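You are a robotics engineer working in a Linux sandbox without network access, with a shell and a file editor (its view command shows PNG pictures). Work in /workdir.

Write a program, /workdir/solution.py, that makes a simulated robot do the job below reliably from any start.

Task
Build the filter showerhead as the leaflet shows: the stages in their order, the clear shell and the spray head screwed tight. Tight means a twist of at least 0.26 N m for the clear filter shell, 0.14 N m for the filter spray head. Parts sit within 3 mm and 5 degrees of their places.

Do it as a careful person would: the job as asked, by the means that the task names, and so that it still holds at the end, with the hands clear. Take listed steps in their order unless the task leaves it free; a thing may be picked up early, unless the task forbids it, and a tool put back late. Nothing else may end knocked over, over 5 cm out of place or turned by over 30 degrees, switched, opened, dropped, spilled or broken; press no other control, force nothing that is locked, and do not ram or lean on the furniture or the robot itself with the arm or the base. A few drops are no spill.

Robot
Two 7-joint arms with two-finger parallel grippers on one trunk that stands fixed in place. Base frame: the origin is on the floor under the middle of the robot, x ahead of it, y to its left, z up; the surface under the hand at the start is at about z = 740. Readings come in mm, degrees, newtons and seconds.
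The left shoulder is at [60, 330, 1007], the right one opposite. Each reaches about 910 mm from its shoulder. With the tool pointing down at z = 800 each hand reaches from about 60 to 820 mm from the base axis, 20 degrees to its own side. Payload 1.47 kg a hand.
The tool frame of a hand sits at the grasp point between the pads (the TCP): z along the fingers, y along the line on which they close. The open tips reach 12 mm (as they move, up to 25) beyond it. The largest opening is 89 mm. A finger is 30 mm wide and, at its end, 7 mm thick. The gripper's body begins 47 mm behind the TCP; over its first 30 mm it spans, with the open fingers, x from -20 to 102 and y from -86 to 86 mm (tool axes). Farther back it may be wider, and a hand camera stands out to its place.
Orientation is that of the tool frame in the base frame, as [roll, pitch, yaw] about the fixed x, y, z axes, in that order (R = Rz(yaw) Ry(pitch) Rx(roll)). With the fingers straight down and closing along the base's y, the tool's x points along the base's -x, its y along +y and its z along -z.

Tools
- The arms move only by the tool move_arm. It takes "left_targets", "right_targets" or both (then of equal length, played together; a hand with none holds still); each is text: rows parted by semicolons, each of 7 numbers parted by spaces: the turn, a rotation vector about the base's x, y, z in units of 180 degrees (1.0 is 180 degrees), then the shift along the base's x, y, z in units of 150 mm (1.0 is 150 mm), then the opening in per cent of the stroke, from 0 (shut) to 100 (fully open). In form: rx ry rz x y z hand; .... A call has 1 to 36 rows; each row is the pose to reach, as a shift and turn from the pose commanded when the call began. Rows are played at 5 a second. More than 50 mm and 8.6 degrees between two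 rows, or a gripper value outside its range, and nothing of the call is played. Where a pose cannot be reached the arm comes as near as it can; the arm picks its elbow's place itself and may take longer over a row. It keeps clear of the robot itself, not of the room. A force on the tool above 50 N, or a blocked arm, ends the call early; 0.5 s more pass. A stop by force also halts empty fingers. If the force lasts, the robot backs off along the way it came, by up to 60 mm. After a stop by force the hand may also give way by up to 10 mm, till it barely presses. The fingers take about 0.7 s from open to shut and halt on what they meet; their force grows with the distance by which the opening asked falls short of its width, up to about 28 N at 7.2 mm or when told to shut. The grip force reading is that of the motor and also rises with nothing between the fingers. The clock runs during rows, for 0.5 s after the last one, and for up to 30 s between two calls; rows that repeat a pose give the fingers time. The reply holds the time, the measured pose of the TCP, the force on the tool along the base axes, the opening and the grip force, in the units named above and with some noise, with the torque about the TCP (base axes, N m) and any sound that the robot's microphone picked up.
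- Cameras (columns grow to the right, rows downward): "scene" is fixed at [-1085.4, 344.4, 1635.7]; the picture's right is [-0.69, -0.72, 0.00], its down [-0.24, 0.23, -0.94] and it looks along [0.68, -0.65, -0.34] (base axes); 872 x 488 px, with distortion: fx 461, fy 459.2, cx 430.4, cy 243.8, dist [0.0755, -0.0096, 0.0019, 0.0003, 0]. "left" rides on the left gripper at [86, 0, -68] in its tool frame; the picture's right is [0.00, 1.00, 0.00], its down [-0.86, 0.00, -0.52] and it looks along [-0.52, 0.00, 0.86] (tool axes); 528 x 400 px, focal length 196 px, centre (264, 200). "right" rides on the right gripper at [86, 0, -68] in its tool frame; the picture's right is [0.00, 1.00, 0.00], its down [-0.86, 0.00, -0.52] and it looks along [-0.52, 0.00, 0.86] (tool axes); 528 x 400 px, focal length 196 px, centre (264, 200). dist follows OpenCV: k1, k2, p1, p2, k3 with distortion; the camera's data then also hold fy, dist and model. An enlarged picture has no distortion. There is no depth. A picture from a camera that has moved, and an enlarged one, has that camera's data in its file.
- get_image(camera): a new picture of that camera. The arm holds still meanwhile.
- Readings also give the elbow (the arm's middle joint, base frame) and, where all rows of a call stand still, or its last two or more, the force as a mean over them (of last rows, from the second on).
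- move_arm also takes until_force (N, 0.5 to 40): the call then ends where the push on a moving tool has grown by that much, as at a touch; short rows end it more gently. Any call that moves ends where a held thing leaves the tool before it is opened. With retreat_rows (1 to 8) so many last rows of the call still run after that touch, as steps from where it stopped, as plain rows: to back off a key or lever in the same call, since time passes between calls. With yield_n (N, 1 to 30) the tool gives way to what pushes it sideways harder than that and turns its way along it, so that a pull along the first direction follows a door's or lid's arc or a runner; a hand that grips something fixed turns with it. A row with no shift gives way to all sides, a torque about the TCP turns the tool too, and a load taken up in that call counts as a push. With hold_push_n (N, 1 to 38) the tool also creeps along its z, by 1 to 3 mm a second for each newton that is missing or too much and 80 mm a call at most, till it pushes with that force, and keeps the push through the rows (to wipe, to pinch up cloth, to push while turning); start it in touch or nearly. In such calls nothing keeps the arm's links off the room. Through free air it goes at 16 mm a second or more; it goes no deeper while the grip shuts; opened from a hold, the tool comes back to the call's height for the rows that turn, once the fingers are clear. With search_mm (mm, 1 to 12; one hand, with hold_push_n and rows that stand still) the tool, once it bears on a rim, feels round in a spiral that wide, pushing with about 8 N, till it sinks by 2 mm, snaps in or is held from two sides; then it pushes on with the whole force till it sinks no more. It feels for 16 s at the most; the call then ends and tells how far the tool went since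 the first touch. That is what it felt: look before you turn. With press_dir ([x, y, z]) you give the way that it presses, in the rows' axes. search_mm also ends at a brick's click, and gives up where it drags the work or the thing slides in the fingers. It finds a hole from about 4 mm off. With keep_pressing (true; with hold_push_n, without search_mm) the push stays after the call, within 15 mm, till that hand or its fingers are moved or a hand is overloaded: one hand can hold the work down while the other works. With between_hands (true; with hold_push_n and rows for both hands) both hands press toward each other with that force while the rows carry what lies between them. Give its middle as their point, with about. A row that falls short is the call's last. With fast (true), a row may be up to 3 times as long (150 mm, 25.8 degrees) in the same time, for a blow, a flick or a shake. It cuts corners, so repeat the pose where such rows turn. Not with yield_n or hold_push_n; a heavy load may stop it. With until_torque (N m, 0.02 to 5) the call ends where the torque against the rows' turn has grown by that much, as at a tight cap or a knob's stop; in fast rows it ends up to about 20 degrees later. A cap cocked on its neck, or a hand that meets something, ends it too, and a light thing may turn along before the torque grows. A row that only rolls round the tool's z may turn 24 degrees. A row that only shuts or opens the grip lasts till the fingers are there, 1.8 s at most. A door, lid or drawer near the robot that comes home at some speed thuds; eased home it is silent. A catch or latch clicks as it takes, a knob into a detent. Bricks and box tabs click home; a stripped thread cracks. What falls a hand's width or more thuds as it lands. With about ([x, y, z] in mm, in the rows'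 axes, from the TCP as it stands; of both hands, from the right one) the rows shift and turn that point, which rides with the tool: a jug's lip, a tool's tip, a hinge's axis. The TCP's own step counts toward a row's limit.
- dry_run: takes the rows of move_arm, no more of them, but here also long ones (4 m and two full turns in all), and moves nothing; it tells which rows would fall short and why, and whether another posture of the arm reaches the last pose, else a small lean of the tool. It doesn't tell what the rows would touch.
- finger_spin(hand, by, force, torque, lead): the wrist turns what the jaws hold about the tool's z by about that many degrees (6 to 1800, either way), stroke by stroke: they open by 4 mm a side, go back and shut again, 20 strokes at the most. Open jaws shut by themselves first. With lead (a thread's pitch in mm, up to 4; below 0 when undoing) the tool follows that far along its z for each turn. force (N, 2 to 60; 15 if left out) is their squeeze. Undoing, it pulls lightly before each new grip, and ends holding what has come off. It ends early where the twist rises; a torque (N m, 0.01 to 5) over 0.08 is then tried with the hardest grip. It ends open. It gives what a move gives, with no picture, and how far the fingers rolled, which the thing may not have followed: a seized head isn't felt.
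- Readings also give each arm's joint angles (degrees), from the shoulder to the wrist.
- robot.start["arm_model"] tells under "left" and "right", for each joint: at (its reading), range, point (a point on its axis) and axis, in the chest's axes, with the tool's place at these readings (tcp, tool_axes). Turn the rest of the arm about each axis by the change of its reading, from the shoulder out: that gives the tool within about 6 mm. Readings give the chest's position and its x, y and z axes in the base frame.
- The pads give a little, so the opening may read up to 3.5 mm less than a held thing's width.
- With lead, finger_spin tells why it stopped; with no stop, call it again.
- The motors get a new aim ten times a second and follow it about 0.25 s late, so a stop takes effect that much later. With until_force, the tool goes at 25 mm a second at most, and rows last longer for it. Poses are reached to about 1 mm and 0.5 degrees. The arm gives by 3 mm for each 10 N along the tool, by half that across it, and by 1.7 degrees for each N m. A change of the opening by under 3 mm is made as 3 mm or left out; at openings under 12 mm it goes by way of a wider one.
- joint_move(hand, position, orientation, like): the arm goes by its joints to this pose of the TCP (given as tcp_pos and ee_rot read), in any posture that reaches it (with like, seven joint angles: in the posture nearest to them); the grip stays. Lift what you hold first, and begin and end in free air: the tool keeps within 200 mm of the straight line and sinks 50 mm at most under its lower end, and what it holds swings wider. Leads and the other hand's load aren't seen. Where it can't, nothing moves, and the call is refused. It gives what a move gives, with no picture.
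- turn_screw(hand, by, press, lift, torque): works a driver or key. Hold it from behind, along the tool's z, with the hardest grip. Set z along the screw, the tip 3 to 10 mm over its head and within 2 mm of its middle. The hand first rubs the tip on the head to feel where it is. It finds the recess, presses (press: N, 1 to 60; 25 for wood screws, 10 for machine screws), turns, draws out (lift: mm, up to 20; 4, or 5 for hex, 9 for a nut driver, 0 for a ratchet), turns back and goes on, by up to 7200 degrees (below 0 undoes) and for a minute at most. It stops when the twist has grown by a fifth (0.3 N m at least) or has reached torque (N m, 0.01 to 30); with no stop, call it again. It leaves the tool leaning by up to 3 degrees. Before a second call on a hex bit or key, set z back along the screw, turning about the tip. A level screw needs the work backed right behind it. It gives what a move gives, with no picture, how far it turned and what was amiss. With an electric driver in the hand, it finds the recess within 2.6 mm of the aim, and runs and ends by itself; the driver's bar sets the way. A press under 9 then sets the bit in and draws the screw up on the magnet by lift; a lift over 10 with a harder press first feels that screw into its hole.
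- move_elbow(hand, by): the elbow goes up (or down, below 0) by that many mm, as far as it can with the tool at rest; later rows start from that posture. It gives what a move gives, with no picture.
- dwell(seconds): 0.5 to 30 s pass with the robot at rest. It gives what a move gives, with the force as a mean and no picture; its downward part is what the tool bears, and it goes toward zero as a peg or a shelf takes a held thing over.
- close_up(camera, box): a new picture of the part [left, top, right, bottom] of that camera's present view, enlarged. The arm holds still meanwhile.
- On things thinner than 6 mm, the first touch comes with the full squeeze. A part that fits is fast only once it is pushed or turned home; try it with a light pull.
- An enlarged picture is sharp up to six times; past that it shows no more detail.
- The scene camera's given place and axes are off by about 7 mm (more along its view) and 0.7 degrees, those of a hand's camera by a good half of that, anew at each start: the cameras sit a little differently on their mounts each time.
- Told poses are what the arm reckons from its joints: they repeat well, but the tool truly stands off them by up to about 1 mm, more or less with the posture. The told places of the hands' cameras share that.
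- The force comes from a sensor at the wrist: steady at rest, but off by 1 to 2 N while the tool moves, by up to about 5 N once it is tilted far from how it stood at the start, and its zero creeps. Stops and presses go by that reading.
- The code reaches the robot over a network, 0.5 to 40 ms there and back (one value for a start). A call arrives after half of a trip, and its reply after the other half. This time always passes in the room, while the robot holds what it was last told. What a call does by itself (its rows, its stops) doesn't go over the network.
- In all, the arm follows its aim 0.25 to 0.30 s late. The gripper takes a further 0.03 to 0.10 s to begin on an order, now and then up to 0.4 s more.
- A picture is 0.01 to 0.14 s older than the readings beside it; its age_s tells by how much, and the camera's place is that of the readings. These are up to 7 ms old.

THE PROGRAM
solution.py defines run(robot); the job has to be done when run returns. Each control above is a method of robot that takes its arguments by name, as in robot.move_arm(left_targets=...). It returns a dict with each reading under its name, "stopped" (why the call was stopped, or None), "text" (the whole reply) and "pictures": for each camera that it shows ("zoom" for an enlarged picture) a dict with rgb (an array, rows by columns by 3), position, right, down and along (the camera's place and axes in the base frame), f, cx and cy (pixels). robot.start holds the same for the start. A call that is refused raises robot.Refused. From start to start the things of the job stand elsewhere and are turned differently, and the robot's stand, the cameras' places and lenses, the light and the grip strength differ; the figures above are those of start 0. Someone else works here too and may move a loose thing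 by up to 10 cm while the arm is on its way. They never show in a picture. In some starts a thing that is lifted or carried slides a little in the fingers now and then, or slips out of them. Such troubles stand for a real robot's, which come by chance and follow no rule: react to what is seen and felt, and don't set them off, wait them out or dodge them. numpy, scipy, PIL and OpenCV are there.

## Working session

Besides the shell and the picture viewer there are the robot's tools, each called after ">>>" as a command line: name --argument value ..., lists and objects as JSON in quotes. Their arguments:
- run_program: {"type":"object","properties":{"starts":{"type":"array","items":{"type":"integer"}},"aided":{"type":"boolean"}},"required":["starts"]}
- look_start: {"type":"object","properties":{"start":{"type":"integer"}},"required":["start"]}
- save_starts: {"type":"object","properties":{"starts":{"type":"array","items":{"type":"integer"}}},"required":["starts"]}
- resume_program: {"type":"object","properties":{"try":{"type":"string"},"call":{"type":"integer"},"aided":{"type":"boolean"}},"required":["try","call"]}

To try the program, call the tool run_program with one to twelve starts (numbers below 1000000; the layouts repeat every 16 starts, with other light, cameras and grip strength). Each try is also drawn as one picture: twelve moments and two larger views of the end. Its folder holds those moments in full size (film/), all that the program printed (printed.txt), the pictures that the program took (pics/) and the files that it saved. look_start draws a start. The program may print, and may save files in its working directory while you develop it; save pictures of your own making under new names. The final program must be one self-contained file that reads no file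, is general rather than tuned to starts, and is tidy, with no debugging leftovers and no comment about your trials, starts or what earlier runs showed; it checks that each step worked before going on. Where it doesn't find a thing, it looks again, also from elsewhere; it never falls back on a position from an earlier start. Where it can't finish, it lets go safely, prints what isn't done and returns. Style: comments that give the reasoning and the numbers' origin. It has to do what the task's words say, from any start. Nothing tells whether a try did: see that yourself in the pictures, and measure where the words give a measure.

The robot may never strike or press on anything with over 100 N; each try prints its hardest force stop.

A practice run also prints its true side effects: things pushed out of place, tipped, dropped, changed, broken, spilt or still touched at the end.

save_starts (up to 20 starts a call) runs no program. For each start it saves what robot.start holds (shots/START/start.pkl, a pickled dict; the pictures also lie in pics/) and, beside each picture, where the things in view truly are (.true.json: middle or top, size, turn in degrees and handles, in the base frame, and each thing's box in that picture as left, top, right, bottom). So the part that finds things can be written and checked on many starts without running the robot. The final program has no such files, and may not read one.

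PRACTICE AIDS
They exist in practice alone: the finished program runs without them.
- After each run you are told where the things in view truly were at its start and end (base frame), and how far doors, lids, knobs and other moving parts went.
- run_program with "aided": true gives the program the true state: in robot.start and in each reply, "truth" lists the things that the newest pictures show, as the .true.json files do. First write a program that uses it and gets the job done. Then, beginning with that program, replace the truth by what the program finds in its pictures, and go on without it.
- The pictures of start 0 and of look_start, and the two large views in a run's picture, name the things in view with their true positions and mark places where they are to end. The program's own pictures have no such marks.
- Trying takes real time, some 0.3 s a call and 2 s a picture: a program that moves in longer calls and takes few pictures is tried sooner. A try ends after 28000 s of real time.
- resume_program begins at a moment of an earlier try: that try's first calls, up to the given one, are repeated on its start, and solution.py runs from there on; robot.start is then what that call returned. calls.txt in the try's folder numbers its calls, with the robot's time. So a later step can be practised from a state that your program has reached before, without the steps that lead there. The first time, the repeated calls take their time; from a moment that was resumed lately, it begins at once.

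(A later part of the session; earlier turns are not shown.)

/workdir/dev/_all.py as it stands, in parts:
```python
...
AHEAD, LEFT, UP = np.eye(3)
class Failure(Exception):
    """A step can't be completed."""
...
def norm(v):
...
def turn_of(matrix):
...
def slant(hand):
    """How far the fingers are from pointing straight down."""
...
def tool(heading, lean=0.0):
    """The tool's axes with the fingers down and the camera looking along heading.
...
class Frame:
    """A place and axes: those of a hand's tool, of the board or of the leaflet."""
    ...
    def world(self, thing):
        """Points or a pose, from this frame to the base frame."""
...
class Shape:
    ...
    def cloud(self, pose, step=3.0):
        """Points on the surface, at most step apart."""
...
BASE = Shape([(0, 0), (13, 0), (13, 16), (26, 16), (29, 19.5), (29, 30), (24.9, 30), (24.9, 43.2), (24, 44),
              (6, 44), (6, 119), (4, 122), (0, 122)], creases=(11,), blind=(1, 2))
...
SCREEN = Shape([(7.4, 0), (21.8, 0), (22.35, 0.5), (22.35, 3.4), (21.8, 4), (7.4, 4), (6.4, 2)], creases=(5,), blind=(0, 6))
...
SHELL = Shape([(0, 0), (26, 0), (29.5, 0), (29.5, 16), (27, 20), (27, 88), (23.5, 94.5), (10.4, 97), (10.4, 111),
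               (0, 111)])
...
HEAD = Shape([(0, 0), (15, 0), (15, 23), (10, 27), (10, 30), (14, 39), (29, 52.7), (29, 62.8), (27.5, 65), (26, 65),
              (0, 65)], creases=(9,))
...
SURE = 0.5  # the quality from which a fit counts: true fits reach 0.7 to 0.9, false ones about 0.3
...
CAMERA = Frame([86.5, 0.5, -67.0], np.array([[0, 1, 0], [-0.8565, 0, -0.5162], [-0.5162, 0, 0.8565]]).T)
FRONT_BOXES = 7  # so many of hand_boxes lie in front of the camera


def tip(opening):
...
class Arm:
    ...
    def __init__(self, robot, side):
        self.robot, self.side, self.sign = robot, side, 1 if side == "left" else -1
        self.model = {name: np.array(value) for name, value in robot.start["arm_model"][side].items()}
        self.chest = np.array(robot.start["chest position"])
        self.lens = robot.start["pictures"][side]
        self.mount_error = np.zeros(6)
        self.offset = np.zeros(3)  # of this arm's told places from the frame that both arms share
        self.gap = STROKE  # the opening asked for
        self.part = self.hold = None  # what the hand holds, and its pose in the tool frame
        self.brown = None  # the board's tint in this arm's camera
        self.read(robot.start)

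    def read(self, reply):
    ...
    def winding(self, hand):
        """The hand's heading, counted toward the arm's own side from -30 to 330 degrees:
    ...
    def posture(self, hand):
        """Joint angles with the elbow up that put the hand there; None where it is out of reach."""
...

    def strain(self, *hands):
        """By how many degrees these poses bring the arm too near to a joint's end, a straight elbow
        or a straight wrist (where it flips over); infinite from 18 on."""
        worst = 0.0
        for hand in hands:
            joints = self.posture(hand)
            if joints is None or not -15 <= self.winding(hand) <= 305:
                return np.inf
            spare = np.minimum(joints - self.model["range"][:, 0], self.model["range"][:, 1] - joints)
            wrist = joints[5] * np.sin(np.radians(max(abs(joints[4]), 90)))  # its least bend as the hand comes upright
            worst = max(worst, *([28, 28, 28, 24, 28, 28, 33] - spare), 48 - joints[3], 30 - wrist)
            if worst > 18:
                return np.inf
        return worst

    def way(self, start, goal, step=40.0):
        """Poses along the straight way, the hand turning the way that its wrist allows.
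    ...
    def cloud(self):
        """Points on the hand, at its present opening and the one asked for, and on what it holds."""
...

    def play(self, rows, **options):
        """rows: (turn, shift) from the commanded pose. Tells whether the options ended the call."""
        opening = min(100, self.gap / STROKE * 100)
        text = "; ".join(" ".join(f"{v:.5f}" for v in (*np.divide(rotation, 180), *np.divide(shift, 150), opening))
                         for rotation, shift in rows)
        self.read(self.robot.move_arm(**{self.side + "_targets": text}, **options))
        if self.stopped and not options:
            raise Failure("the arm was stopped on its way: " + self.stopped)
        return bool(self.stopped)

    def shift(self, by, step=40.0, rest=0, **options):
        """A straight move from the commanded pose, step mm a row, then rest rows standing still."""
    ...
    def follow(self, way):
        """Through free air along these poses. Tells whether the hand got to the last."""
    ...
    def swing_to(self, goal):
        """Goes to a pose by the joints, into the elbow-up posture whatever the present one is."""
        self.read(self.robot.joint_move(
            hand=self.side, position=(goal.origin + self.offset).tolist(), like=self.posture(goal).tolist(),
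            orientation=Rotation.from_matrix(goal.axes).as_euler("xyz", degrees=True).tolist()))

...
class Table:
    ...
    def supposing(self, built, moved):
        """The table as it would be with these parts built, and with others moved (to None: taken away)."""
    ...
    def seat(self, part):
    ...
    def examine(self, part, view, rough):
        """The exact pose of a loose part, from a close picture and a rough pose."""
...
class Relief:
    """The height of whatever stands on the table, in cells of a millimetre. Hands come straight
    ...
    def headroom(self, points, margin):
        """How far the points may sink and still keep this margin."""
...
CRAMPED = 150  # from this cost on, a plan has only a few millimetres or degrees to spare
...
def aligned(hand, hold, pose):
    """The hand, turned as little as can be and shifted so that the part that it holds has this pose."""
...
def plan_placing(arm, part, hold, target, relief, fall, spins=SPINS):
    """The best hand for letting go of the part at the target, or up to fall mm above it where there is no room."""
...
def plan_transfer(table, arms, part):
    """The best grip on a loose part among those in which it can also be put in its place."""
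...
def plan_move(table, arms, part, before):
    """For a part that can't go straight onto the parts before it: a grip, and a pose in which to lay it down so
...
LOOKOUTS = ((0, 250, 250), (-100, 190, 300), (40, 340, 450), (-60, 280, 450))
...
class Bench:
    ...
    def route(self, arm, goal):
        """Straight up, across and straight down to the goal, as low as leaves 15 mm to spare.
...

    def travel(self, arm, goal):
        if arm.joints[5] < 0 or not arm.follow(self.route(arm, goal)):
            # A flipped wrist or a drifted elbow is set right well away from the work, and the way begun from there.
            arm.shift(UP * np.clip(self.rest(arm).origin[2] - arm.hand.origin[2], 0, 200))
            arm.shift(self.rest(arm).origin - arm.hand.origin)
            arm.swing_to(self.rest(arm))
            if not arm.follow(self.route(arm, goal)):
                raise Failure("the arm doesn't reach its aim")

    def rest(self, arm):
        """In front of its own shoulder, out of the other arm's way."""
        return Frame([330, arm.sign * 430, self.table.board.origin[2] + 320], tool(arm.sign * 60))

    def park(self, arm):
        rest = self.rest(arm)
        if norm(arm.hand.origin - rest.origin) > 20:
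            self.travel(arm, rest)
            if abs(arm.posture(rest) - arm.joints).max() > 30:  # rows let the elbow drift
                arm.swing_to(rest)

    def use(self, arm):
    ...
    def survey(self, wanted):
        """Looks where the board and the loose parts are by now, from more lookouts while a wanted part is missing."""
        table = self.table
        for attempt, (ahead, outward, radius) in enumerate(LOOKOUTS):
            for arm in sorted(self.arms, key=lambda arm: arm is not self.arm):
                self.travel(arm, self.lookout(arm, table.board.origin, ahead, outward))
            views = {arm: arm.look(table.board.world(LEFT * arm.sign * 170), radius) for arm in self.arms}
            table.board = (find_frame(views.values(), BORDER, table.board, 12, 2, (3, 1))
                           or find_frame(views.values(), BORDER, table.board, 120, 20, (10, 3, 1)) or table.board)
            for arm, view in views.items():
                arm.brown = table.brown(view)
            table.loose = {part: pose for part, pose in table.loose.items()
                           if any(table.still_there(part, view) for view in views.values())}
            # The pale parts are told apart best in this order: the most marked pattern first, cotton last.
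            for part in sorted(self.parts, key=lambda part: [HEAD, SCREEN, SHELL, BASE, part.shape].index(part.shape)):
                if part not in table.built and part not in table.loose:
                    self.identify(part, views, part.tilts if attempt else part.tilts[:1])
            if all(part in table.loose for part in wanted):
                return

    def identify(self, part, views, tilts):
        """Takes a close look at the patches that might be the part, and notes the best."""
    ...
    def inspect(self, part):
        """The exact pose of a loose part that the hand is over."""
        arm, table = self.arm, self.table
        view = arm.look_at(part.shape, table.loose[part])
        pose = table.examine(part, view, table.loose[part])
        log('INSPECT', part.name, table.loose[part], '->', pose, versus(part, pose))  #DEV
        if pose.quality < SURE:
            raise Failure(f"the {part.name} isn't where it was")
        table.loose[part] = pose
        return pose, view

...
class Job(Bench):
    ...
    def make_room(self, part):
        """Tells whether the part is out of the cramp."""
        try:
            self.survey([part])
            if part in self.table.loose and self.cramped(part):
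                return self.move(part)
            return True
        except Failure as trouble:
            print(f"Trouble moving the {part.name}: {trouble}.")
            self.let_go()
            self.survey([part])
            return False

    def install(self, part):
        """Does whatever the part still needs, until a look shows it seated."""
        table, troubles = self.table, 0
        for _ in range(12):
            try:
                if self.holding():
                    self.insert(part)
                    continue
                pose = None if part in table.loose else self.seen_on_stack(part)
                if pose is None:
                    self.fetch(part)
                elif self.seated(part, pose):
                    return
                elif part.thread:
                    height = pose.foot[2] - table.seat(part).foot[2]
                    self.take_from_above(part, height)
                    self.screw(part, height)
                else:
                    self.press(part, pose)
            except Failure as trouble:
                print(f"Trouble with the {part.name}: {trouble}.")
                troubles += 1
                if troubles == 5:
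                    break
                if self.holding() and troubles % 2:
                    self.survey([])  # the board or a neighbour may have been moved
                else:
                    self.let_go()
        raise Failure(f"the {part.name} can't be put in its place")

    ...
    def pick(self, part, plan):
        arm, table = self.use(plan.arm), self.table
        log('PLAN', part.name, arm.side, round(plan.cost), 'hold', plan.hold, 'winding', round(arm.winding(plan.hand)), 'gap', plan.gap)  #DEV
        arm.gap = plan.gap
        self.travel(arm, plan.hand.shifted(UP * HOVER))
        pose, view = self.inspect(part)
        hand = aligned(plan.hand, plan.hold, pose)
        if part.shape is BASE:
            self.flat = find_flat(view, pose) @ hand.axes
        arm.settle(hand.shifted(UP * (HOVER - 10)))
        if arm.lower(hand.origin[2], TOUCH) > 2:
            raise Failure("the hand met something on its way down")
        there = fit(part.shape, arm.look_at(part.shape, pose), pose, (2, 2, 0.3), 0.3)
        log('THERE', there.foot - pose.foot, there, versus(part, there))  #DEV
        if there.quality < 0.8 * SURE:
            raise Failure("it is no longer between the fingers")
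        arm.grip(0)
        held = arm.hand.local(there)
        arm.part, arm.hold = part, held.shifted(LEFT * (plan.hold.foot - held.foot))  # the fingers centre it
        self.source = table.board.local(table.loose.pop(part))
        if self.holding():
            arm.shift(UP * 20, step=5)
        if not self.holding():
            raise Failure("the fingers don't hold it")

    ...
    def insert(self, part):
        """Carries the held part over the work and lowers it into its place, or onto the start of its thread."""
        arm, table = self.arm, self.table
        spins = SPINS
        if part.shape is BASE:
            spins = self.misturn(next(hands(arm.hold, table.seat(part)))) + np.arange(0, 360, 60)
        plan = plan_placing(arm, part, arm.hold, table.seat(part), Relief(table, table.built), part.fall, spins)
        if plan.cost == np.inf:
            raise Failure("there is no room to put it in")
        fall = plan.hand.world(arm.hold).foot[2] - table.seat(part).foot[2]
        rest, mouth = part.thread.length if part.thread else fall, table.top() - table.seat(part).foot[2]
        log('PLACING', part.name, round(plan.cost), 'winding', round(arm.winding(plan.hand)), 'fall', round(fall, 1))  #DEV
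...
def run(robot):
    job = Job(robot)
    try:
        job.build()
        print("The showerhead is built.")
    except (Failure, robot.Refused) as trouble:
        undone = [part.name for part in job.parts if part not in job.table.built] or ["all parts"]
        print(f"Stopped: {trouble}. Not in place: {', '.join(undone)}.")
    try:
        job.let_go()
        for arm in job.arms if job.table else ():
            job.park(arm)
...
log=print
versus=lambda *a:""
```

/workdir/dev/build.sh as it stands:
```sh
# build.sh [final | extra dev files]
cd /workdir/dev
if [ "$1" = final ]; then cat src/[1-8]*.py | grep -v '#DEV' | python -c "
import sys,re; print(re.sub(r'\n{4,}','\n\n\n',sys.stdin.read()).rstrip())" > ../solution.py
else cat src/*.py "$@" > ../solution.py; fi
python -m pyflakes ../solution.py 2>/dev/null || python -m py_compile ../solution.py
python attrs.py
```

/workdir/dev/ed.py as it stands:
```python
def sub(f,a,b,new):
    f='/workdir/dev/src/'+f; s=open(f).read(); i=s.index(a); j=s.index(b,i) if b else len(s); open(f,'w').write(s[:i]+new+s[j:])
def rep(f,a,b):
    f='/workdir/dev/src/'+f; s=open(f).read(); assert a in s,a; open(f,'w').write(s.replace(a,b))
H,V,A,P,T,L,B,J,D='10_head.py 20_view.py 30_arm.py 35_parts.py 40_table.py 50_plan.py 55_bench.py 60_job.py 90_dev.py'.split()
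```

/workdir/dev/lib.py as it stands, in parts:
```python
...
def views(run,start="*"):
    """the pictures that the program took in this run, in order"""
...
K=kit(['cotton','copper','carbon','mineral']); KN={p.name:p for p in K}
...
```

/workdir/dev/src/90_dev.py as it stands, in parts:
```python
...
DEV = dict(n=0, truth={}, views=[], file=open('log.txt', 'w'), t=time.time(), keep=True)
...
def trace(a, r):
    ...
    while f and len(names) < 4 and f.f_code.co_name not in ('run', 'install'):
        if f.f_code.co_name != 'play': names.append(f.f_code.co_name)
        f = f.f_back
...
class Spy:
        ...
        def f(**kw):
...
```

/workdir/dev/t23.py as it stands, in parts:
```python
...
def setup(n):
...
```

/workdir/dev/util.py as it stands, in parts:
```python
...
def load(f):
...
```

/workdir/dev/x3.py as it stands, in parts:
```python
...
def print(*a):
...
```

```bash
cd /workdir/dev && cat l.sh lq.sh tr.sh; cat lib.py; cat resume.py; ls; ls ../runs | tail -30
```

```text
# l.sh run start from [to] : short log lines
W=${W:-190} sh /workdir/dev/lq.sh $@ | sed 's/ q\[[^]]*\]//; s/ stopped in row [0-9]* ([a-z]* hand)://; s/shift<//; s/ tilt0//; s/ax\[-\?0\. -\?0\. 1\. \?\] //g'
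# lq.sh run start from [to] : log lines with joints, without torque
grep -v picture /workdir/runs/$(printf %03d $1)_start$2/log.txt | awk -v a=$3 -v b=${4:-99999} '{n=substr($1,2)+0} n>=a && n<=b' | sed 's/  */ /g; s/ T\[[^]]*\]//; s/\[ /[/g; s/the force on the tool changed by as much as was asked.*/(force)/; s/ t\([0-9]*\)\.[0-9]\/[0-9]*/ t\1/' | cut -c1-${W:-240}
# tr.sh run : troubles of each start
for d in /workdir/runs/$(printf %03d $1)_start*; do echo -n "${d##*start}: "; grep -E 'PRINT (Trouble|Stopped|The hands)|CHAOS|CRASH|MOVE' $d/log.txt | grep -v ': chaos' | sed 's/PRINT //; s/Trouble with the [a-z ]*: //; s/ \[.*//; s/CHAOS \(....\)[a-z ]* \(.\)[a-z]*$/<\1 \2>/; s/#[0-9]* </</; s/Not in place.*//' | cut -c1-${W:-42} | tr '\n' ' '; echo; done
import pickle,json,glob,os,sys
_src=''.join(''.join(l for l in open(f) if 'trace(' not in l) for f in sorted(glob.glob('/workdir/dev/src/[1-8]*.py')))
open('/workdir/dev/_all.py','w').write(_src+'\nlog=print\nversus=lambda *a:""\n')
from _all import *
from util import load,proj,ortho
np.set_printoptions(suppress=True, precision=2, linewidth=200)
class Fake:
    def __init__(s,n): s.start=pickle.load(open(f'/workdir/shots/{n}/start.pkl','rb'))
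def truth(n):
    T={}
    for m,c in [(m,c) for m in (n%16+16,n%16,n) for c in ('scene','left','right')]:
        for t in json.load(open(f'/workdir/shots/{m}/pics/000_{c}.true.json'))['things']:
            k=t['name'].split(); k=k[0] if k[-1]=='stage' else k[-1]
            if k=='board' and t['centre'][2]<700: continue
            if k=='screen': T.setdefault('screens',{})[t['centre'][1]>-40]=t
            else: T[k]=t
    for i,(c,t) in enumerate(sorted(T.pop('screens').items(),key=lambda q:-q[0])): T[f'screen{i}']=t
    return T
class _A: pass
def views(run,start="*"):
    """the pictures that the program took in this run, in order"""
    d=glob.glob(f'/workdir/runs/{run:03d}_start{start}')[0]
    V=pickle.load(open(d+'/views.pkl','rb'))
    fs=sorted([f for f in glob.glob(d+'/pics/*.png')],key=lambda f:int(os.path.basename(f).split('_')[0]))[-len(V):]
    out=[]
    for f,v in zip(fs,V):
        a=_A(); a.hand=Frame(*v['hand'][:2]); a.opening=v['hand'][2]; a.offset=v.get('offset',np.zeros(3)); a.mount_error=v['mount']; a.side=v['side']
        w=View(load(f),a); w.file=f; w.n=v['n']; w.side=v['side']; w.info=v; out.append(w)
    return out
def draw(v,items=(),s=2,label=None):
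    im=cv2.resize(v.rgb[:,:,::-1].astype(np.uint8),None,fx=s,fy=s,interpolation=cv2.INTER_CUBIC)
    for shape,pose in items:
        p=shape.outline(pose,v.eye,2)[0] if shape is not None else pose
        for q,ok in zip(v.project(p),v.shows(p)):
            cv2.circle(im,tuple(np.round((q*s-.5)*8).astype(int).tolist()),6,(0,255,0) if ok else (0,0,255),-1,cv2.LINE_AA,3)
    cv2.putText(im,label or f'#{v.n} '+os.path.basename(v.file),(3,14),0,.5,(0,255,255),1)
    return im
def mont(ims,cols,f='a.png'):
    ims=[cv2.resize(i,ims[0].shape[1::-1]) for i in ims]
    while len(ims)%cols: ims.append(ims[0]*0)
    cv2.imwrite('/workdir/dev/'+f,np.vstack([np.hstack(ims[r:r+cols]) for r in range(0,len(ims),cols)]))
LEAF={0:(853,-19,-82),1:(754,7,-97),3:(820,10,-102),4:(899,-7,-94),5:(732,-96,-92),6:(749,-10,-93),7:(850,-3,-94),8:(719,-95,-98),9:(844,-38,-96),10:(822,73,-91),11:(751,8,-91),12:(893,-152,-89),13:(682,-2,-92),14:(812,-107,-82),15:(695,13,-84)}
def data(n): return views(35 if n<4 else 36,n)
def cdata(n):
    V=data(n); M=pickle.load(open('/workdir/dev/mounts.pkl','rb'))
    for v in V: v.remount(M[n,v.side])
    return V
K=kit(['cotton','copper','carbon','mineral']); KN={p.name:p for p in K}
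def table_of(v):
    i=v.info; t=Table(Frame(*i['board'])); t.leaflet=Frame(*i['leaflet']); t.built=K[:i['built']]; t.loose={KN[k]:Pose(*p) for k,p in i['loose'].items()}; return t
"""resume.py run start call [extra.py] : dev build that goes on from the state at the last picture up to this call"""
import sys,pickle,base64,os,glob
run,start,call=map(int,sys.argv[1:4])
V=[v for v in pickle.load(open(f'/workdir/runs/{run:03d}_start{start}/views.pkl','rb')) if v['n']<=call]
v=V[-1]; s=pickle.load(open(f'/workdir/shots/{start if os.path.exists(f"/workdir/shots/{start}") else start%16}/start.pkl','rb'))
per={side:[w for w in V if w['side']==side][-1] for side in ('left','right')}
st=dict(n=call,v={k:v[k] for k in ('board','leaflet','loose','built','side')},fast=v.get('fast',[]),per={k:{q:w[q] for q in ('mount','offset','brown')} for k,w in per.items()},model=V[0].get('model') or s['arm_model'],
  lens=V[0].get('lens') or {k:{q:s['pictures'][k][q] for q in ('f','cx','cy')} for k in per})
open('/workdir/dev/_res.py','w').write(f'''
import base64
RES = pickle.loads(base64.b64decode({base64.b64encode(pickle.dumps(st))!r}))
def _resumed(s, robot):
    robot.start = dict(robot.start, arm_model=RES['model'], pictures={{k: dict(l, rgb=np.zeros((400, 528, 3))) for k, l in RES['lens'].items()}})
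    _jinit(s, robot); v = RES['v']; DEV['n'] = RES['n']
    s.parts = kit(['cotton', 'copper', 'carbon', 'mineral']); s.table = Table(Frame(*v['board'])); s.table.leaflet = Frame(*v['leaflet'])
    s.table.built = s.parts[:v['built']]; s.table.loose = {{p: Pose(*v['loose'][p.name]) for p in s.parts if p.name in v['loose']}}
    s.table.fast = [p for p in s.parts if p.name in RES['fast']]
    for a in s.arms:
        a.mount_error, a.offset, a.brown = (RES['per'][a.side][q] for q in ('mount', 'offset', 'brown')); a.read(robot.start); a.gap = a.opening
        if a.side == v['side']: s.arm = a
Job.__init__ = _resumed
def _build(self):
    for part in self.parts[len(self.table.built):]:
        self.install(part); self.table.built.append(part); print(f"The {{part.name}} is in its place.")
        if part.name == globals().get('LAST'): raise SystemError('stop')
Job.build = _build
''')
os.system('sh /workdir/dev/build.sh _res.py '+' '.join(sys.argv[4:]))
_all.py
_res.py
a.png
attrs.py
b.png
build.sh
cams.py
ed.py
exp.sh
exp1.py
exp10.py
exp11.py
exp12.py
exp13.py
exp14.py
exp2.py
exp3.py
exp4.py
exp5.py
exp6.py
exp7.py
exp8.py
exp9.py
expc.py
fit0.py
frames.pkl
l.sh
lg.sh
lib.py
lib0.py
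lq.sh
m_left.png
m_right.png
m_scene.png
mo.py
mont.py
mounts.pkl
o1
o2
resume.py
src
src_exp
starts.pkl
t1.py
t10.py
t11.py
t12.py
t13.py
t14.py
t15.py
t16.py
t17.py
t18.py
t19.py
t2.py
t20.py
t21.py
t22.py
t23.py
t24.py
t25.py
t26.py
t27.py
t3.py
t4.py
t5.py
t6.py
t7.py
t8.py
t9.py
tr.sh
util.py
x0.py
x1.py
x2.py
x3.py
x4.py
045_start26
045_start29
046_start18
047_start18
048_start18
049_start32
049_start34
049_start35
049_start36
049_start37
049_start39
049_start40
049_start42
049_start44
049_start45
049_start46
049_start47
050_start37
051_start24
052_start48
052_start49
052_start50
052_start54
052_start55
052_start57
052_start59
052_start60
052_start61
052_start63
053_start50
```

```bash
cd /workdir/runs && for s in 54 61; do grep -n "PLACING shell" 052_start$s/log.txt | head -2; awk '/PLACING shell/{f=1} f' 052_start$s/log.txt | cut -c1-330 | head -14; done
```

```text
1010:#600 PLACING shell 81 winding 225 fall 0.0
#600 PLACING shell 81 winding 225 fall 0.0
#601       follow<travel<vantage<locate_stack l t1178.3/2294 p[ 441.1 -131.1  938. ] w146 tilt37 F[-0.5  1.1  0.1] T[-0.07 -0.02 -0.06] op53.1 g27.5 q[ 65  10 -16 124 -37  12  51]
#602       follow<travel<vantage<locate_stack l t1183.5/2303 p[ 348.6 -120.4  979.6] w225 tilt80 F[-0.4  0.9  0.2] T[-0.1   0.05 -0.17] op53.1 g27.8 q[ 63  50  32  73 -78 129 134] left hand out of reach, approached as far as the arm can: row 18 (row 18: the arm would meet the other arm; short by 15.0 mm and 0.0 degrees)
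#603       shift<travel<vantage<locate_stack l t1184.7/2305 p[ 348.6 -120.9 1067.8] w225 tilt80 F[-0.2  1.   0.1] T[-0.08  0.04 -0.17] op53.1 g27.7 q[ 65  44  30  69 -80 132 124]
#604       shift<travel<vantage<locate_stack l t1188.6/2311 p[ 331.4  401.8 1067.5] w225 tilt81 F[-0.4  0.9  0.3] T[-0.11  0.04 -0.19] op53.1 g27.7 q[ 68 -85 -13 181 -90 112 100] left hand out of reach, approached as far as the arm can: row 14 (row 14: joint 4 at its end (1 is at the shoulder); short by 28.0 mm and 0.0 degrees)
#605 PRINT Stopped: it found no way there; nothing moved. Not in place: shell, restrictor, spray head.
#606       follow<travel<let_go l t1194.3/2323 p[446.5 111.  995.1] w134 tilt31 F[-0.4  1.2  0.2] T[-0.08 -0.02 -0.03] op53.1 g27.8 q[116 -88 -60 141 -83  81  34]
#607       follow<travel<let_go l t1200.6/2334 p[ 546.6 -141.7  814. ] w56 tilt11 F[-0.6  1.1  0.4] T[-0.17 -0.1  -0.03] op53.1 g27.5 q[ 62  57 -26  60  12  68 -82]
#608       follow<travel<let_go l t1201.6/2336 p[ 546.1 -141.3  801.3] w56 tilt11 F[-0.5  1.2  0.3] T[-0.17 -0.09 -0.03] op53.1 g27.7 q[ 63  58 -28  61  14  67 -83]
#609       follow<settle<let_go l t1202.6/2338 p[ 546.7 -142.2  796. ] w55 tilt11 F[-0.5  1.3  0.5] T[-0.2  -0.1  -0.02] op53.1 g28.0 q[ 63  59 -28  61  14  66 -84]
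#610       settle<let_go l t1204.0/2340 p[ 547.  -142.1  795.1] w55 tilt11 F[-0.4  1.3  0.5] T[-0.2  -0.08 -0.02] op53.1 g28.0 q[ 63  59 -28  61  14  66 -83]
#611       settle<let_go l t1205.4/2342 p[ 547.1 -141.8  795.5] w55 tilt11 F[-0.4  1.3  0.4] T[-0.19 -0.08 -0.03] op53.1 g27.9 q[ 63  59 -28  61  14  66 -83]
#612       settle<let_go l t1206.7/2345 p[ 546.6 -141.6  795.7] w55 tilt11 F[-0.4  1.2  0.5] T[-0.19 -0.08 -0.03] op53.1 g27.2 q[ 63  59 -28  61  13  66 -83]
#613       shift<lower<let_go l t1208.9/2348 p[ 546.5 -141.5  776.4] w55 tilt11 F[-0.3  1.3  0.4] T[-0.19 -0.04 -0.02] op53.1 g27.9 q[ 62  60 -27  62  14  64 -83]
1129:#655 PLACING shell 74 winding 225 fall 0.0
1167:#684 PLACING shell 74 winding 225 fall 0.0
#655 PLACING shell 74 winding 225 fall 0.0
#656       follow<travel<vantage<locate_stack r t1311.7/2456 p[313.2  53.2 916.7] w197 tilt52 F[ 0.1 -0.2 -0.9] T[0.01 0.02 0.02] op53.1 g27.7 q[-23 -49  93 133  -4  42  92]
#657       follow<travel<vantage<locate_stack r t1313.1/2458 p[310.2  67.8 923.1] w203 tilt55 F[ 0.2  0.  -0.9] T[-0.01  0.02  0.  ] op53.1 g27.9 q[-31 -41 102 124 -19  54 108] right hand out of reach, approached as far as the arm can: row 2 (row 2: the arm would meet the other arm; short by 14.0 mm and 6.0 degrees)
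#658       shift<travel<vantage<locate_stack r t1314.4/2460 p[ 310.2   67.9 1068.6] w203 tilt55 F[-0.3 -0.2 -0.9] T[ 0.01 -0.01  0.04] op53.1 g27.3 q[-19 -34  85 113 -23  70  96]
#659       shift<travel<vantage<locate_stack r t1317.6/2465 p[ 330.2 -428.8 1066.4] w203 tilt55 F[ 0.2  0.2 -0.7] T[-0.01  0.04 -0.01] op53.1 g27.8 q[ 11 -97 -21 175 -54  56  40]
#660       swing_to<travel<vantage<locate_stack r t1321.8/2471 p[ 329.6 -429.8 1068.1] w60 tilt0 F[ 0.2  0.1 -0.9] T[-0.02  0.04  0.02] op53.1 g27.5 q[ -19  -38   -1  133   -1   84 -139]
#661       follow<travel<vantage<locate_stack r t1326.8/2480 p[307.  -27.5 981. ] w181 tilt51 F[ 0.2  0.  -0.9] T[-0.01  0.03  0.  ] op53.1 g27.7 q[-10 -98  74 151  62  56  22]
#662       follow<travel<vantage<locate_stack r t1330.0/2486 p[302.2  57.3 962.6] w206 tilt62 F[ 0.   0.  -0.7] T[-0.01  0.03  0.01] op53.1 g28.0 q[-27 -40 100 122 -25  63 111] right hand out of reach, approached as far as the arm can: row 5 (row 5: the arm would meet the other arm; short by 22.0 mm and 7.0 degrees)
#662 PRINT Trouble with the shell: the arm doesn't reach its aim.
#663       follow<travel<let_go r t1335.0/2495 p[ 364.5 -177.6  815.9] w102 tilt11 F[ 0.2  0.3 -1. ] T[-0.05  0.05  0.01] op53.1 g27.6 q[ 53  -4 -23 148 -14  44 -37]
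#664       follow<travel<let_go r t1336.2/2497 p[ 370.2 -202.8  800.8] w91 tilt19 F[ 0.3  0.  -1.1] T[-0.03  0.07  0.  ] op53.1 g27.6 q[ 53   0 -22 147 -23  45 -41]
#665       follow<settle<let_go r t1337.1/2499 p[ 370.8 -202.3  795. ] w91 tilt18 F[ 0.3  0.  -1. ] T[-0.03  0.07  0.  ] op53.1 g27.6 q[ 52   1 -22 147 -22  44 -41]
#666       shift<lower<let_go r t1339.3/2503 p[ 371.1 -202.2  775.9] w91 tilt19 F[ 0.3  0.  -1.2] T[-0.02  0.07  0.  ] op53.1 g27.8 q[ 52   5 -22 148 -22  40 -41]
#667       shift<grip<release<let_go r t1340.6/2506 p[ 371.1 -202.1  776. ] w91 tilt18 F[ 0.3  0.  -0.3] T[-0.02  0.06  0.01] op62.4 g0.2 q[ 52   5 -22 148 -22  40 -41]
```

```bash
cd /workdir/dev && cat > /tmp/a.py <<'E'
import pickle,numpy as np
np.set_printoptions(suppress=True,precision=1)
V=pickle.load(open('/workdir/runs/052_start54/views.pkl','rb'))
last=None
for v in V:
    if v['n']>380: break
    l=v['loose'] and v['loose'].get('restrictor'); t=v['truths'].get('restrictor')
    s=(str(l and l[0]), str(t and t['centre']))
    if s!=last: print(v['n'],v['why'],s, t and t['tilt']); last=s
E
python /tmp/a.py; sh l.sh 52 54 368 380; grep -n "restrictor" ../runs/052_start54/log.txt | head -20 | cut -c1-220
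```

```text
3 find_board ('None', '[438.0, -137.0, 757.0]') 0
7 read_steps ('{}', '[438.0, -137.0, 757.0]') 0
48 identify ('None', '[438.0, -137.0, 757.0]') 0
68 survey ('[ 437.6 -137.9  747.2]', '[438.0, -137.0, 757.0]') 0
#368 follow<travel<survey<fetch l t725 p[445.7 254.8 1087.1] w90 tilt28 F[-0.8 0.5 0.8] op53.5 g0.0
#369 follow<travel<survey<fetch r t727 p[444.4 -334.9 1087.8] w90 tilt28 F[-0.5 0.1 -0.1] op52.8 g0.1
#371 frame [443.73 -41.22 747.14] -0.0 72 0.94
#371 still spray head 0.96 0.0
#371 still upper screen 0.99 0.0
#371 still carbon stage 0.85 0.0
#371 still mineral stage 0.98 1.3
#371 still restrictor 0.92 1.3
#371 still shell 0.64 5.8
#371 still shell 0.78 2.6
#372 follow<travel<park<use l t733 p[330.1 430.4 1066.9] w60 F[-0.6 0.3 0.8] op53.5 g0.1
#373 swing_to<park<use<pick l t736 p[329.7 429.9 1066.9] w60 F[-0.7 0.4 1.1] op53.5 g0.1
#373 PLAN carbon stage right 28 hold [0. 0. 26.3] ax[0. 0. -1.] q0.00 winding 30 gap 62.9
#374 follow<travel<pick<_chaos r t740 p[385.4 -134.4 843.1] w30 F[-0.1 0.2 0.1] op62.7 g0.2
#375 INSPECT carbon stage [385.7 -134.7 747.2] q0.83 -> [386.2 -133.9 747.2] q0.91 ERR[0.2 0.1 -0.8] true tilt 0 yaw 153.0
#376 follow<settle<pick<_chaos r t741 p[386.2 -134.1 834. ] w30 F[-0.2 0. -0.2] op62.7 g0.0
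#377 lower<pick<_chaos r t744 p[386.5 -134.7 782.6] w30 F[-0.7 -0.3 1.2] op62.7 g0.5 (force)
#378 lower<pick<_chaos r t745 p[386.4 -134.5 782.6] w30 F[-0.9 0.1 1.1] op62.7 g0.6 (force)
#378 PRINT Trouble with the carbon stage: the hand met something on its way down.
#379 follow<travel<survey<fetch r t749 p[443.7 -336.1 1087.8] w90 tilt28 F[-0.2 0.3 -0.2] op62.7 g0.0
#380 follow<travel<survey<fetch l t751 p[443.9 253. 1087.3] w90 tilt28 F[-0.7 0.5 0.9] op53.5 g0.1
102:#65    candidate restrictor [ 438.1 -137.   747.1] ax[0. 0. 1.] q0.92 -> [ 437.6 -137.9  747.2] ax[-0.  0.  1.] q0.88 ERR[-0.4 -0.9 -0.8] true tilt 0 yaw -26.0
114:#65 LATER restrictor 35.0
131:#69    still restrictor 0.93 1.3
178:#96    still restrictor 0.96 1.3
237:#130    still restrictor 0.95 1.3
280:#154    still restrictor 0.94 1.3
399:#241    still restrictor 0.92 1.3
441:#265    still restrictor 0.92 1.3
492:#293    still restrictor 0.95 1.8
536:#317    still restrictor 0.97 1.8
578:#343    still restrictor 0.92 1.3
625:#371    still restrictor 0.92 1.3
647:#382    still restrictor 0.92 1.3
694:#412    still restrictor 0.93 1.3
742:#442    still restrictor 0.91 1.3
784:#468    still restrictor 0.95 1.3
826:#493    still restrictor 0.95 1.8
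865:#519    still restrictor 0.95 1.3
886:#528    still restrictor 0.92 1.3
902:#535    still restrictor 0.94 1.3
```

```bash
cd /workdir/dev && cat > /tmp/a.py <<'E'
import pickle,numpy as np
np.set_printoptions(suppress=True,precision=1)
V=pickle.load(open('/workdir/runs/052_start54/views.pkl','rb'))
for v in V:
    if v['n'] in(375,382): print(v['n'],v['why'],{k:(t['centre'],t['n']) for k,t in v['truths'].items() if k in('carbon','mineral','restrictor','head','shell','screen0','screen1')})
E
python /tmp/a.py; sh l.sh 52 54 381 395 | grep -v still
```

```text
375 inspect {'screen0': ([469.0, -40.0, 794.0], 375), 'carbon': ([386.0, -134.0, 755.0], 375), 'mineral': ([477.0, 158.0, 755.0], 375), 'screen1': ([359.0, -255.0, 758.0], 375), 'restrictor': ([438.0, -137.0, 757.0], 375), 'shell': ([578.0, -122.0, 776.0], 375), 'head': ([586.0, 222.0, 780.0], 375)}
382 survey {'screen0': ([469.0, -40.0, 794.0], 382), 'carbon': ([368.0, -183.0, 755.0], 382), 'mineral': ([477.0, 158.0, 755.0], 382), 'screen1': ([359.0, -255.0, 758.0], 382), 'restrictor': ([438.0, -137.0, 757.0], 382), 'shell': ([578.0, -122.0, 776.0], 382), 'head': ([586.0, 222.0, 780.0], 382)}
#382 frame [443.73 -40.22 747.14] -0.17 72 0.94
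#383 candidate carbon stage [366.3 -182.7 747.1] q0.85 -> [367.7 -182.8 747.1] q0.83 ERR[-0.3 0.2 -0.9] true tilt 0 yaw 154.0
#383 like 0.97 speckle 0.155
#384 follow<travel<park<use l t757 p[329.8 430. 1066.9] w60 F[-0.4 0.2 1.1] op53.5 g0.0
#384 PLAN carbon stage right 28 hold [0. 0. 26.3] ax[0. 0. -1.] q0.00 winding 90 gap 62.9
#385 follow<travel<pick<_chaos r t760 p[367.2 -182.4 842.7] w90 tilt1 F[0.1 -0.2 0.1] op62.7 g0.1
#386 INSPECT carbon stage [367.7 -182.8 747.1] q0.83 -> [368.2 -183.1 747.2] q0.92 ERR[0.2 -0.1 -0.8] true tilt 0 yaw 154.0
#387 follow<settle<pick<_chaos r t761 p[368.1 -183.8 833.9] w90 F[-0.1 0.1 0. ] op62.7 g0.0
#388 settle<pick<_chaos<fetch r t763 p[368.2 -183.7 833.9] w90 F[0.1 0.1 0. ] op62.7 g0.1
#389 settle<pick<_chaos<fetch r t764 p[368.9 -183.2 833.5] w90 F[0. 0. 0.1] op62.7 g0.2
#390 settle<pick<_chaos<fetch r t765 p[368.7 -183.4 833. ] w90 F[-0.1 0.1 0.1] op62.7 g0.0
#391 settle<pick<_chaos<fetch r t767 p[367.4 -182.9 833.3] w90 F[-0.1 -0.1 -0.1] op62.7 g0.0
#392 settle<pick<_chaos<fetch r t768 p[368.8 -183.3 833.8] w90 F[-0.4 0. -0.2] op62.7 g0.1
#393 settle<pick<_chaos<fetch r t769 p[367.3 -183. 834.2] w90 F[-0.3 0. 0.1] op62.7 g0.0
#394 lower<pick<_chaos r t773 p[367.4 -182.7 772.9] w90 F[0. 0.2 0.3] op62.7 g0.0
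#395 THERE [-0.38 0.68 -0.05] [367.8 -182.5 747.2] q0.91 ERR[-0.2 0.5 -0.8] true tilt 0 yaw 154.0
```

```bash
cd /workdir/dev && cat > /tmp/e.py <<'E'
from ed import *
rep(A,'''FRONT_BOXES = 7  # so many of hand_boxes lie in front of the camera
''','''FRONT_BOXES = 7  # so many of hand_boxes lie in front of the camera
SHOULDER, REST = (60, 330), (330, 430)  # of the left arm; a resting hand stands in front of its shoulder
''')
rep(A,'''        or a straight wrist (where it flips over); infinite from 18 on."""
        worst = 0.0
        for hand in hands:
            joints = self.posture(hand)
            if joints is None or not -15 <= self.winding(hand) <= 305:
                return np.inf
''','''        or a straight wrist (where it flips over); infinite from 18 on."""
        worst = 0.0
        for hand in hands:
            joints = self.posture(hand) if self.allows(hand) else None
            if joints is None:
                return np.inf
''')
rep(A,'''    def strain(self, *hands):''','''    def allows(self, hand):
        """Whether the pose is within the last joint's range, keeps the wrist away from
        the other, resting arm, and isn't like one that the arm has just failed to reach."""
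        mirrored = hand.world(-UP * 210)[:2] * [1, -self.sign]
        return (-15 <= self.winding(hand) <= 305 and norm(mirrored - SHOULDER) > 270 and norm(mirrored - REST) > 220
                and all(norm(turn_of(hand.axes @ other.axes.T)) > 10 or norm(hand.origin - other.origin) > 200
                        for other in self.missed))

    def strain(self, *hands):''')
rep(A,'''        self.brown = None  # the board's tint in this arm's camera
''','''        self.brown = None  # the board's tint in this arm's camera
        self.missed = []  # poses that it didn't reach in the present step
''')
rep(A,'''        self.read(self.robot.move_arm(**{self.side + "_targets": text}, **options))
        if self.stopped and not options:''','''        self.call(self.robot.move_arm, **{self.side + "_targets": text}, **options)
        if self.stopped and np.any(rows) and not options:''')
rep(A,'''    def play(self, rows, **options):''','''    def call(self, control, **arguments):
        try:
            self.read(control(**arguments))
        except self.robot.Refused as refusal:
            raise Failure(f"the robot refused a move ({refusal})") from refusal

    def play(self, rows, **options):''')
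rep(A,'''        self.read(self.robot.joint_move(
            hand=self.side, position=(goal.origin + self.offset).tolist(), like=self.posture(goal).tolist(),
            orientation=Rotation.from_matrix(goal.axes).as_euler("xyz", degrees=True).tolist()))''','''        self.call(self.robot.joint_move, hand=self.side, position=(goal.origin + self.offset).tolist(),
                  orientation=Rotation.from_matrix(goal.axes).as_euler("xyz", degrees=True).tolist(),
                  like=self.posture(goal).tolist())''')
rep(D,"if f.f_code.co_name != 'play':","if f.f_code.co_name not in ('play', 'call'):")
sub(B,'    def travel(self','    def park(self','''    def travel(self, arm, goal):
        if arm.joints[5] < 0 or not arm.follow(self.route(arm, goal)):
            # A flipped wrist or a drifted elbow is set right well away from the work, and the way begun from there.
            rest = self.rest(arm)
            arm.shift(UP * np.clip(rest.origin[2] - arm.hand.origin[2], 0, 200))
            if not arm.follow(arm.way(arm.hand, rest)):
                arm.shift(rest.origin - arm.hand.origin)
            arm.swing_to(rest)
            if not arm.follow(self.route(arm, goal)):
                arm.missed.append(goal)
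                raise Failure("the arm doesn't reach its aim")

    def rest(self, arm):
        return Frame([REST[0], arm.sign * REST[1], self.table.board.origin[2] + 320], tool(arm.sign * 60))

''')
rep(J,'''        table, troubles = self.table, 0
        for _ in range(12):
''','''        table, troubles = self.table, 0
        for arm in self.arms:
            arm.missed.clear()
        for _ in range(20):
''')
rep(J,"if troubles == 5:","if troubles == 9:")
rep(J,'''        """Carries the held part over the work and lowers it into its place, or onto the start of its thread."""
        arm, table = self.arm, self.table
''','''        """Carries the held part over the work and lowers it into its place, or onto the start of its thread."""
        arm, table = self.use(self.arm), self.table
''')
rep(J,'''        hand = aligned(plan.hand, plan.hold, pose)
        if part.shape is BASE:
''','''        hand = aligned(plan.hand, plan.hold, pose)
        if Relief(table, [part]).headroom(hand.world(arm.cloud()), 2) < -1 or arm.strain(hand) == np.inf:
            raise Failure("it doesn't lie as it seemed to")
        if part.shape is BASE:
''')
rep(B,'''        pose = table.examine(part, view, table.loose[part])
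        log('INSPECT', part.name, table.loose[part], '->', pose, versus(part, pose))  #DEV
        if pose.quality < SURE:
''','''        pose = table.examine(part, view, table.loose[part])
        log('INSPECT', part.name, table.loose[part], '->', pose, versus(part, pose))  #DEV
        if pose.quality < SURE:
            del table.loose[part]
''')
rep(J,"except (Failure, robot.Refused) as trouble:","except Failure as trouble:")
E
PYTHONPATH=. python /tmp/e.py; cat t23.py t24.py t9.py t10.py t25.py
```

```text
from lib import *
import time,_all
_all.log=lambda *a:0
W=pickle.load(open('frames.pkl','rb'))
def start_table(n):
    T=truth(n); V=cdata(n)
    tb=Table(W[n][0]); tb.leaflet=W[n][1]
    for p,k in zip(K,'base seal screen0 cotton copper carbon mineral screen1 shell restrictor head'.split()):
        t=T[k]; c=np.array(t['centre'],float); P=Pose(c-UP*p.shape.height/2)
        v=min(V[4:-1],key=lambda v:norm(c-v.info['truth']['centre']))
        if k=='shell':
            P=max([q for h in V[2:4] for q in tb.spot(p,h,p.tilts[:1]) if norm(q.at(55)-c)<20],key=lambda q:q.quality); P=tb.examine(p,v,P)
        elif t['tilt']>2: P=tb.examine(p,v,P)
        tb.loose[p]=P
    return {p.name:(q.foot,q.axis) for p,q in tb.loose.items()}
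if not os.path.exists('starts.pkl'): pickle.dump({n:start_table(n) for n in range(16)},open('starts.pkl','wb'))
S=pickle.load(open('starts.pkl','rb'))
def setup(n):
    r=Fake(n); arms=Arm(r,'left'),Arm(r,'right'); tb=Table(W[n][0]); tb.leaflet=W[n][1]; tb.loose={KN[k]:Pose(*q) for k,q in S[n].items()}
    if n==8: tb.built=K[:1]; del tb.loose[K[0]]
    return tb,arms
def show(tb,p,m):
    if not m: return 'NO MOVE'
    g,t=m; q=plan_placing(g.arm,p,g.hold,t,Relief(tb.supposing(tb.built,{p:None})),0)
    return f"{g.arm.side} grip {g.cost:.0f} w{g.arm.winding(g.hand):.0f} sl{slant(g.hand):.0f} place {q.cost:.0f} w{g.arm.winding(q.hand):.0f} sl{slant(q.hand):.0f} at {tb.board.local(t.at(p.shape.height/2)).round()[:2]} ax {t.axis.round(1)}"
if __name__=='__main__':
  for n in map(int,sys.argv[1:]):
    tb,arms=setup(n); p=KN['shell']; t=time.time(); c=plan_transfer(tb.supposing(K[:8],{}),arms,p).cost
    print(n,round(c,0),show(tb,p,plan_move(tb,arms,p,K[:8])) if c>CRAMPED else '',round(time.time()-t),'s',flush=True)
from t23 import *
rng=np.random.default_rng(int(sys.argv[1]))
for name,tilt in [('spray head',180),('spray head',180),('spray head',75),('spray head',75),('base',104.5),('base',104.5),('base',52),('base',52),('cotton stage',90),('shell',0)]:
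    n=rng.choice([0,1,2,3,4,5,6,7,9,10,11,12,13,14,15]); tb,arms=setup(n); p=KN[name]; k=K.index(p); t=time.time()
    ax=turn(level(rng.uniform(0,360))*tilt)@UP
    P=tb.set_down(p.shape,Pose(tb.loose[p].at(p.shape.height/2)-ax*p.shape.height*.3,ax)); tb=tb.supposing(K[:k],{p:P})
    c=plan_transfer(tb,arms,p).cost
    print(n,name,tilt,round(bearing(ax)),round(c,0),show(tb,p,plan_move(tb,arms,p,K[:k])) if c==np.inf else '',round(time.time()-t),'s',flush=True)
from lib import *
import time,_all
K=kit(); _all.print=lambda *a:0
W={}
for n in range(16):
    V=data(n); T=truth(n); t=time.time()
    b0=find_frame(V[:2],BORDER,Frame([480,0,748],np.eye(3)),240,15,8)
    V=cdata(n); b=find_frame(V[2:4],BORDER,b0,15,2)
    tb=Table(b); tb.leaflet=lf=find_frame(V[-1:],SHEET,b.shifted([220,0,-8]),140,25)
    print(n,b0.origin[:2]-T['board']['centre'][:2],b.origin[:2]-T['board']['centre'][:2],lf and np.r_[lf.world(AHEAD*96.5)[:2],bearing(lf.axes[:,0])-90]-LEAF.get(n,0),round(time.time()-t,1),end=' ');t=time.time()
    W[n]=(b,lf)
    for p in K:
        c=sorted([q for v in V[2:4] for q in tb.spot(p,v,p.tilts[:1])],key=lambda q:-q.quality)
        d=[norm((q.at(p.shape.height/2)-T[p.name]['centre'])[:2]) for q in c]
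        i=next((i for i,x in enumerate(d) if x<15),None)
        print(p.name[:3], 'MISS' if i is None else f'{i}:{c[i].quality:.2f}/{d[i]:.0f}',end=' ')
    print(round(time.time()-t,1))
pickle.dump(W,open('frames.pkl','wb'))
from lib import *
import time,_all,collections
K=kit(); _all.print=lambda *a:0
W=pickle.load(open('frames.pkl','rb')); Q=collections.defaultdict(list); rng=np.random.default_rng(0)
t0=time.time()
for n in range(16):
    V=cdata(n); T=truth(n); tb=Table(W[n][0]); tb.leaflet=W[n][1]
    for p in K:
        if p.name=='screen1': continue
        for h in V[2:4]:
            for q in tb.spot(p,h,p.tilts[:1]):
                m=q.at(p.shape.height/2); c=p.coloured.cloud(q).mean(0)
                vs=[v for v in V[4:-1] if v.side==h.side and v.covers(p.coloured.cloud(q)).all()]
                if not vs: continue
                v=min(vs,key=lambda v:norm(v.project(c)-v.project(np.array(v.info['truth']['centre'])))); t=v.info['truth']
                name=v.info['name'][:6] if norm((m-t['centre'])[:2])<35 else 'other'
                if name=='other' and any(norm((m-T[k]['centre'])[:2])<15 for k in T if k[:6]==p.name[:6]): continue
                e=tb.examine(p,v,q); d=e.at(p.shape.height/2)-t['centre']
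                r=[e.quality,*(tb.looks_like(p,v,e,tb.brown(h)) or (0,0,0))]
                if name==p.name[:6]:
                    r+=[norm(d[:2]),d[2],angle(e.axis,UP)-t['tilt']]
                    if norm(d)>3 or abs(r[-1])>3 or e.quality<.5: print(n,p.name,e,d,t['tilt'])
                Q[p.name[:6],name].append(r)
for k,a in sorted(Q.items()): print(*k,len(a),*(('min',np.min(a,0),'max',np.max(a,0)) if k[0]==k[1] else ('      max',np.max(a,0)[:2])))
print(time.time()-t0)
from lib import *
run,start,a,b=map(int,sys.argv[1:5]); p=KN[sys.argv[5]]
V=[v for v in views(run,start) if a<=v.n<=b and v.info['why']=='survey']
ims=[]
for v in V:
    tb=table_of(v); t=v.info['truths'][p.name.split()[-1]]; o=[]
    for tilt in p.tilts:
        o+=[(round(q.quality,2),tilt,int(norm(q.at(p.shape.height/2)-t['centre']))) for q in tb.spot(p,v,tilt)]
    print(v.n,v.side,t['tilt'],sorted(o)[::-1][:7])
    if len(ims)<3 and v.side==sys.argv[6]:
        l=tb.appearance(p,-UP,v)[1]; im=draw(v,s=1); im[...,1]=np.maximum(im[...,1],l*200); ims.append(im)
mont(ims,3)
```

```bash
cd /workdir/dev && cat > t28.py <<'E'
from t23 import *
for n in map(int,sys.argv[1:]):
    tb,arms=setup(n); o=[]
    for k,p in enumerate(K):
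        if p not in tb.loose: continue
        t=tb.supposing(K[:k],{}); g=plan_transfer(t,arms,p)
        s=f"{p.name[:3]} {g.cost:.0f}"
        if p.name=='shell':
            if g.cost<CRAMPED:
                q=plan_placing(g.arm,p,g.hold,t.seat(p),Relief(t,t.built),0); s+=f"({g.arm.side[0]} w{g.arm.winding(q.hand):.0f} sl{slant(q.hand):.0f})"
            else:
                m=plan_move(tb,arms,p,K[:8]); s+=' MOVE' if m else ' NOMOVE'
                if m:
                    t=tb.supposing(K[:k],{p:m[1]}); g=plan_transfer(t,arms,p); q=plan_placing(g.arm,p,g.hold,t.seat(p),Relief(t,t.built),0); s+=f"({m[0].cost:.0f} {g.cost:.0f} {g.arm.side[0]} w{g.arm.winding(q.hand):.0f} sl{slant(q.hand):.0f})"
        o.append(s)
    print(n,tb.board.origin[:2].round(),*o,flush=True)
E
export OMP_NUM_THREADS=1; python -c "import lib"; (python t28.py 0 1 2 3 4 5 6 7 > o1 2>&1 &  sleep 2; python t28.py 8 9 10 11 12 13 14 15 > o2 2>&1; wait); cat o1 o2
```

```text
0 [535. -90.] bas 16 sea 118 low 34 cot 12 cop 24 car 17 min 22 upp 20 she 110(r w75 sl80) res 20 spr 21
1 [444.   9.] bas 22 sea 124 low 39 cot 18 cop 24 car 39 min 27 upp 32 she 110(r w75 sl80) res 25 spr 19
2 [ 524. -145.] bas 17 sea 118 low 33 cot 43 cop 20 car 29 min 24 upp 19 she inf MOVE(95 93 r w90 sl30) res 29 spr 17
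3 [489.  14.] bas 22 sea 124 low 36 cot 31 cop 23 car 26 min 37 upp 30 she 121(r w75 sl70) res 24 spr 15
4 [585. -64.] bas 23 sea 119 low 34 cot 14 cop 50 car 25 min 24 upp 17 she 118(l w45 sl30) res 19 spr 62
5 [444. -89.] bas 17 sea 126 low 37 cot 21 cop 26 car 23 min 26 upp 29 she 161 MOVE(19 105 r w75 sl60) res 21 spr 23
6 [444. -41.] bas 23 sea 125 low 39 cot 34 cop 24 car 27 min 20 upp 30 she 116(l w60 sl70) res 35 spr 19
7 [544. -40.] bas 20 sea 120 low 33 cot 20 cop 23 car 44 min 22 upp 22 she inf MOVE(47 101 r w75 sl80) res 27 spr 17
8 [394. -40.] sea 130 low 40 cot 48 cop 17 car 27 min 30 upp 47 she 113(r w75 sl70) res 189 spr 24
9 [525.  54.] bas 21 sea 122 low 32 cot 22 cop 12 car 23 min 12 upp 25 she 159 MOVE(30 107 r w90 sl70) res 24 spr 17
10 [494.  59.] bas 24 sea 127 low 34 cot 34 cop 14 car 25 min 25 upp 30 she 109(l w75 sl80) res 23 spr 11
11 [444. -40.] bas 20 sea 128 low 39 cot 18 cop 18 car 25 min 23 upp 30 she inf MOVE(30 109 r w255 sl80) res 23 spr 23
12 [584. -68.] bas 20 sea 119 low 33 cot 13 cop 22 car 21 min 23 upp 17 she inf MOVE(23 99 r w90 sl70) res 34 spr 57
13 [394.  59.] bas 20 sea 127 low 56 cot 22 cop 13 car 51 min 25 upp 30 she inf MOVE(28 116 l w60 sl80) res 25 spr 22
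14 [491. -41.] bas 22 sea 121 low 38 cot 17 cop 33 car 31 min 23 upp 27 she 111(r w75 sl80) res 21 spr 25
15 [394.  11.] bas 23 sea 128 low 53 cot 38 cop 23 car 23 min 29 upp 33 she inf MOVE(41 111 r w60 sl60) res 68 spr 18
```

```bash
cd /workdir/dev && cat > /tmp/e.py <<'E'
from ed import *
rep(B,"for attempt, (ahead, outward, radius) in enumerate(LOOKOUTS):","for ahead, outward, radius in LOOKOUTS:")
sub(B,"            for part in sorted(self.parts, key=lambda part: [HEAD","            if all(part in table.loose for part in wanted)",'''            parts = sorted(self.parts, key=lambda part: [HEAD, SCREEN, SHELL, BASE, part.shape].index(part.shape))
            for toppled, part in itertools.product((False, True), parts):
                if part not in (*table.built, *table.loose, self.arm.part):
                    self.identify(part, views, part.tilts[1:] if toppled else part.tilts[:1])
''')
E
PYTHONPATH=. python /tmp/e.py; sh build.sh
```

```text
unknown attrs: []
unused: [] []
```

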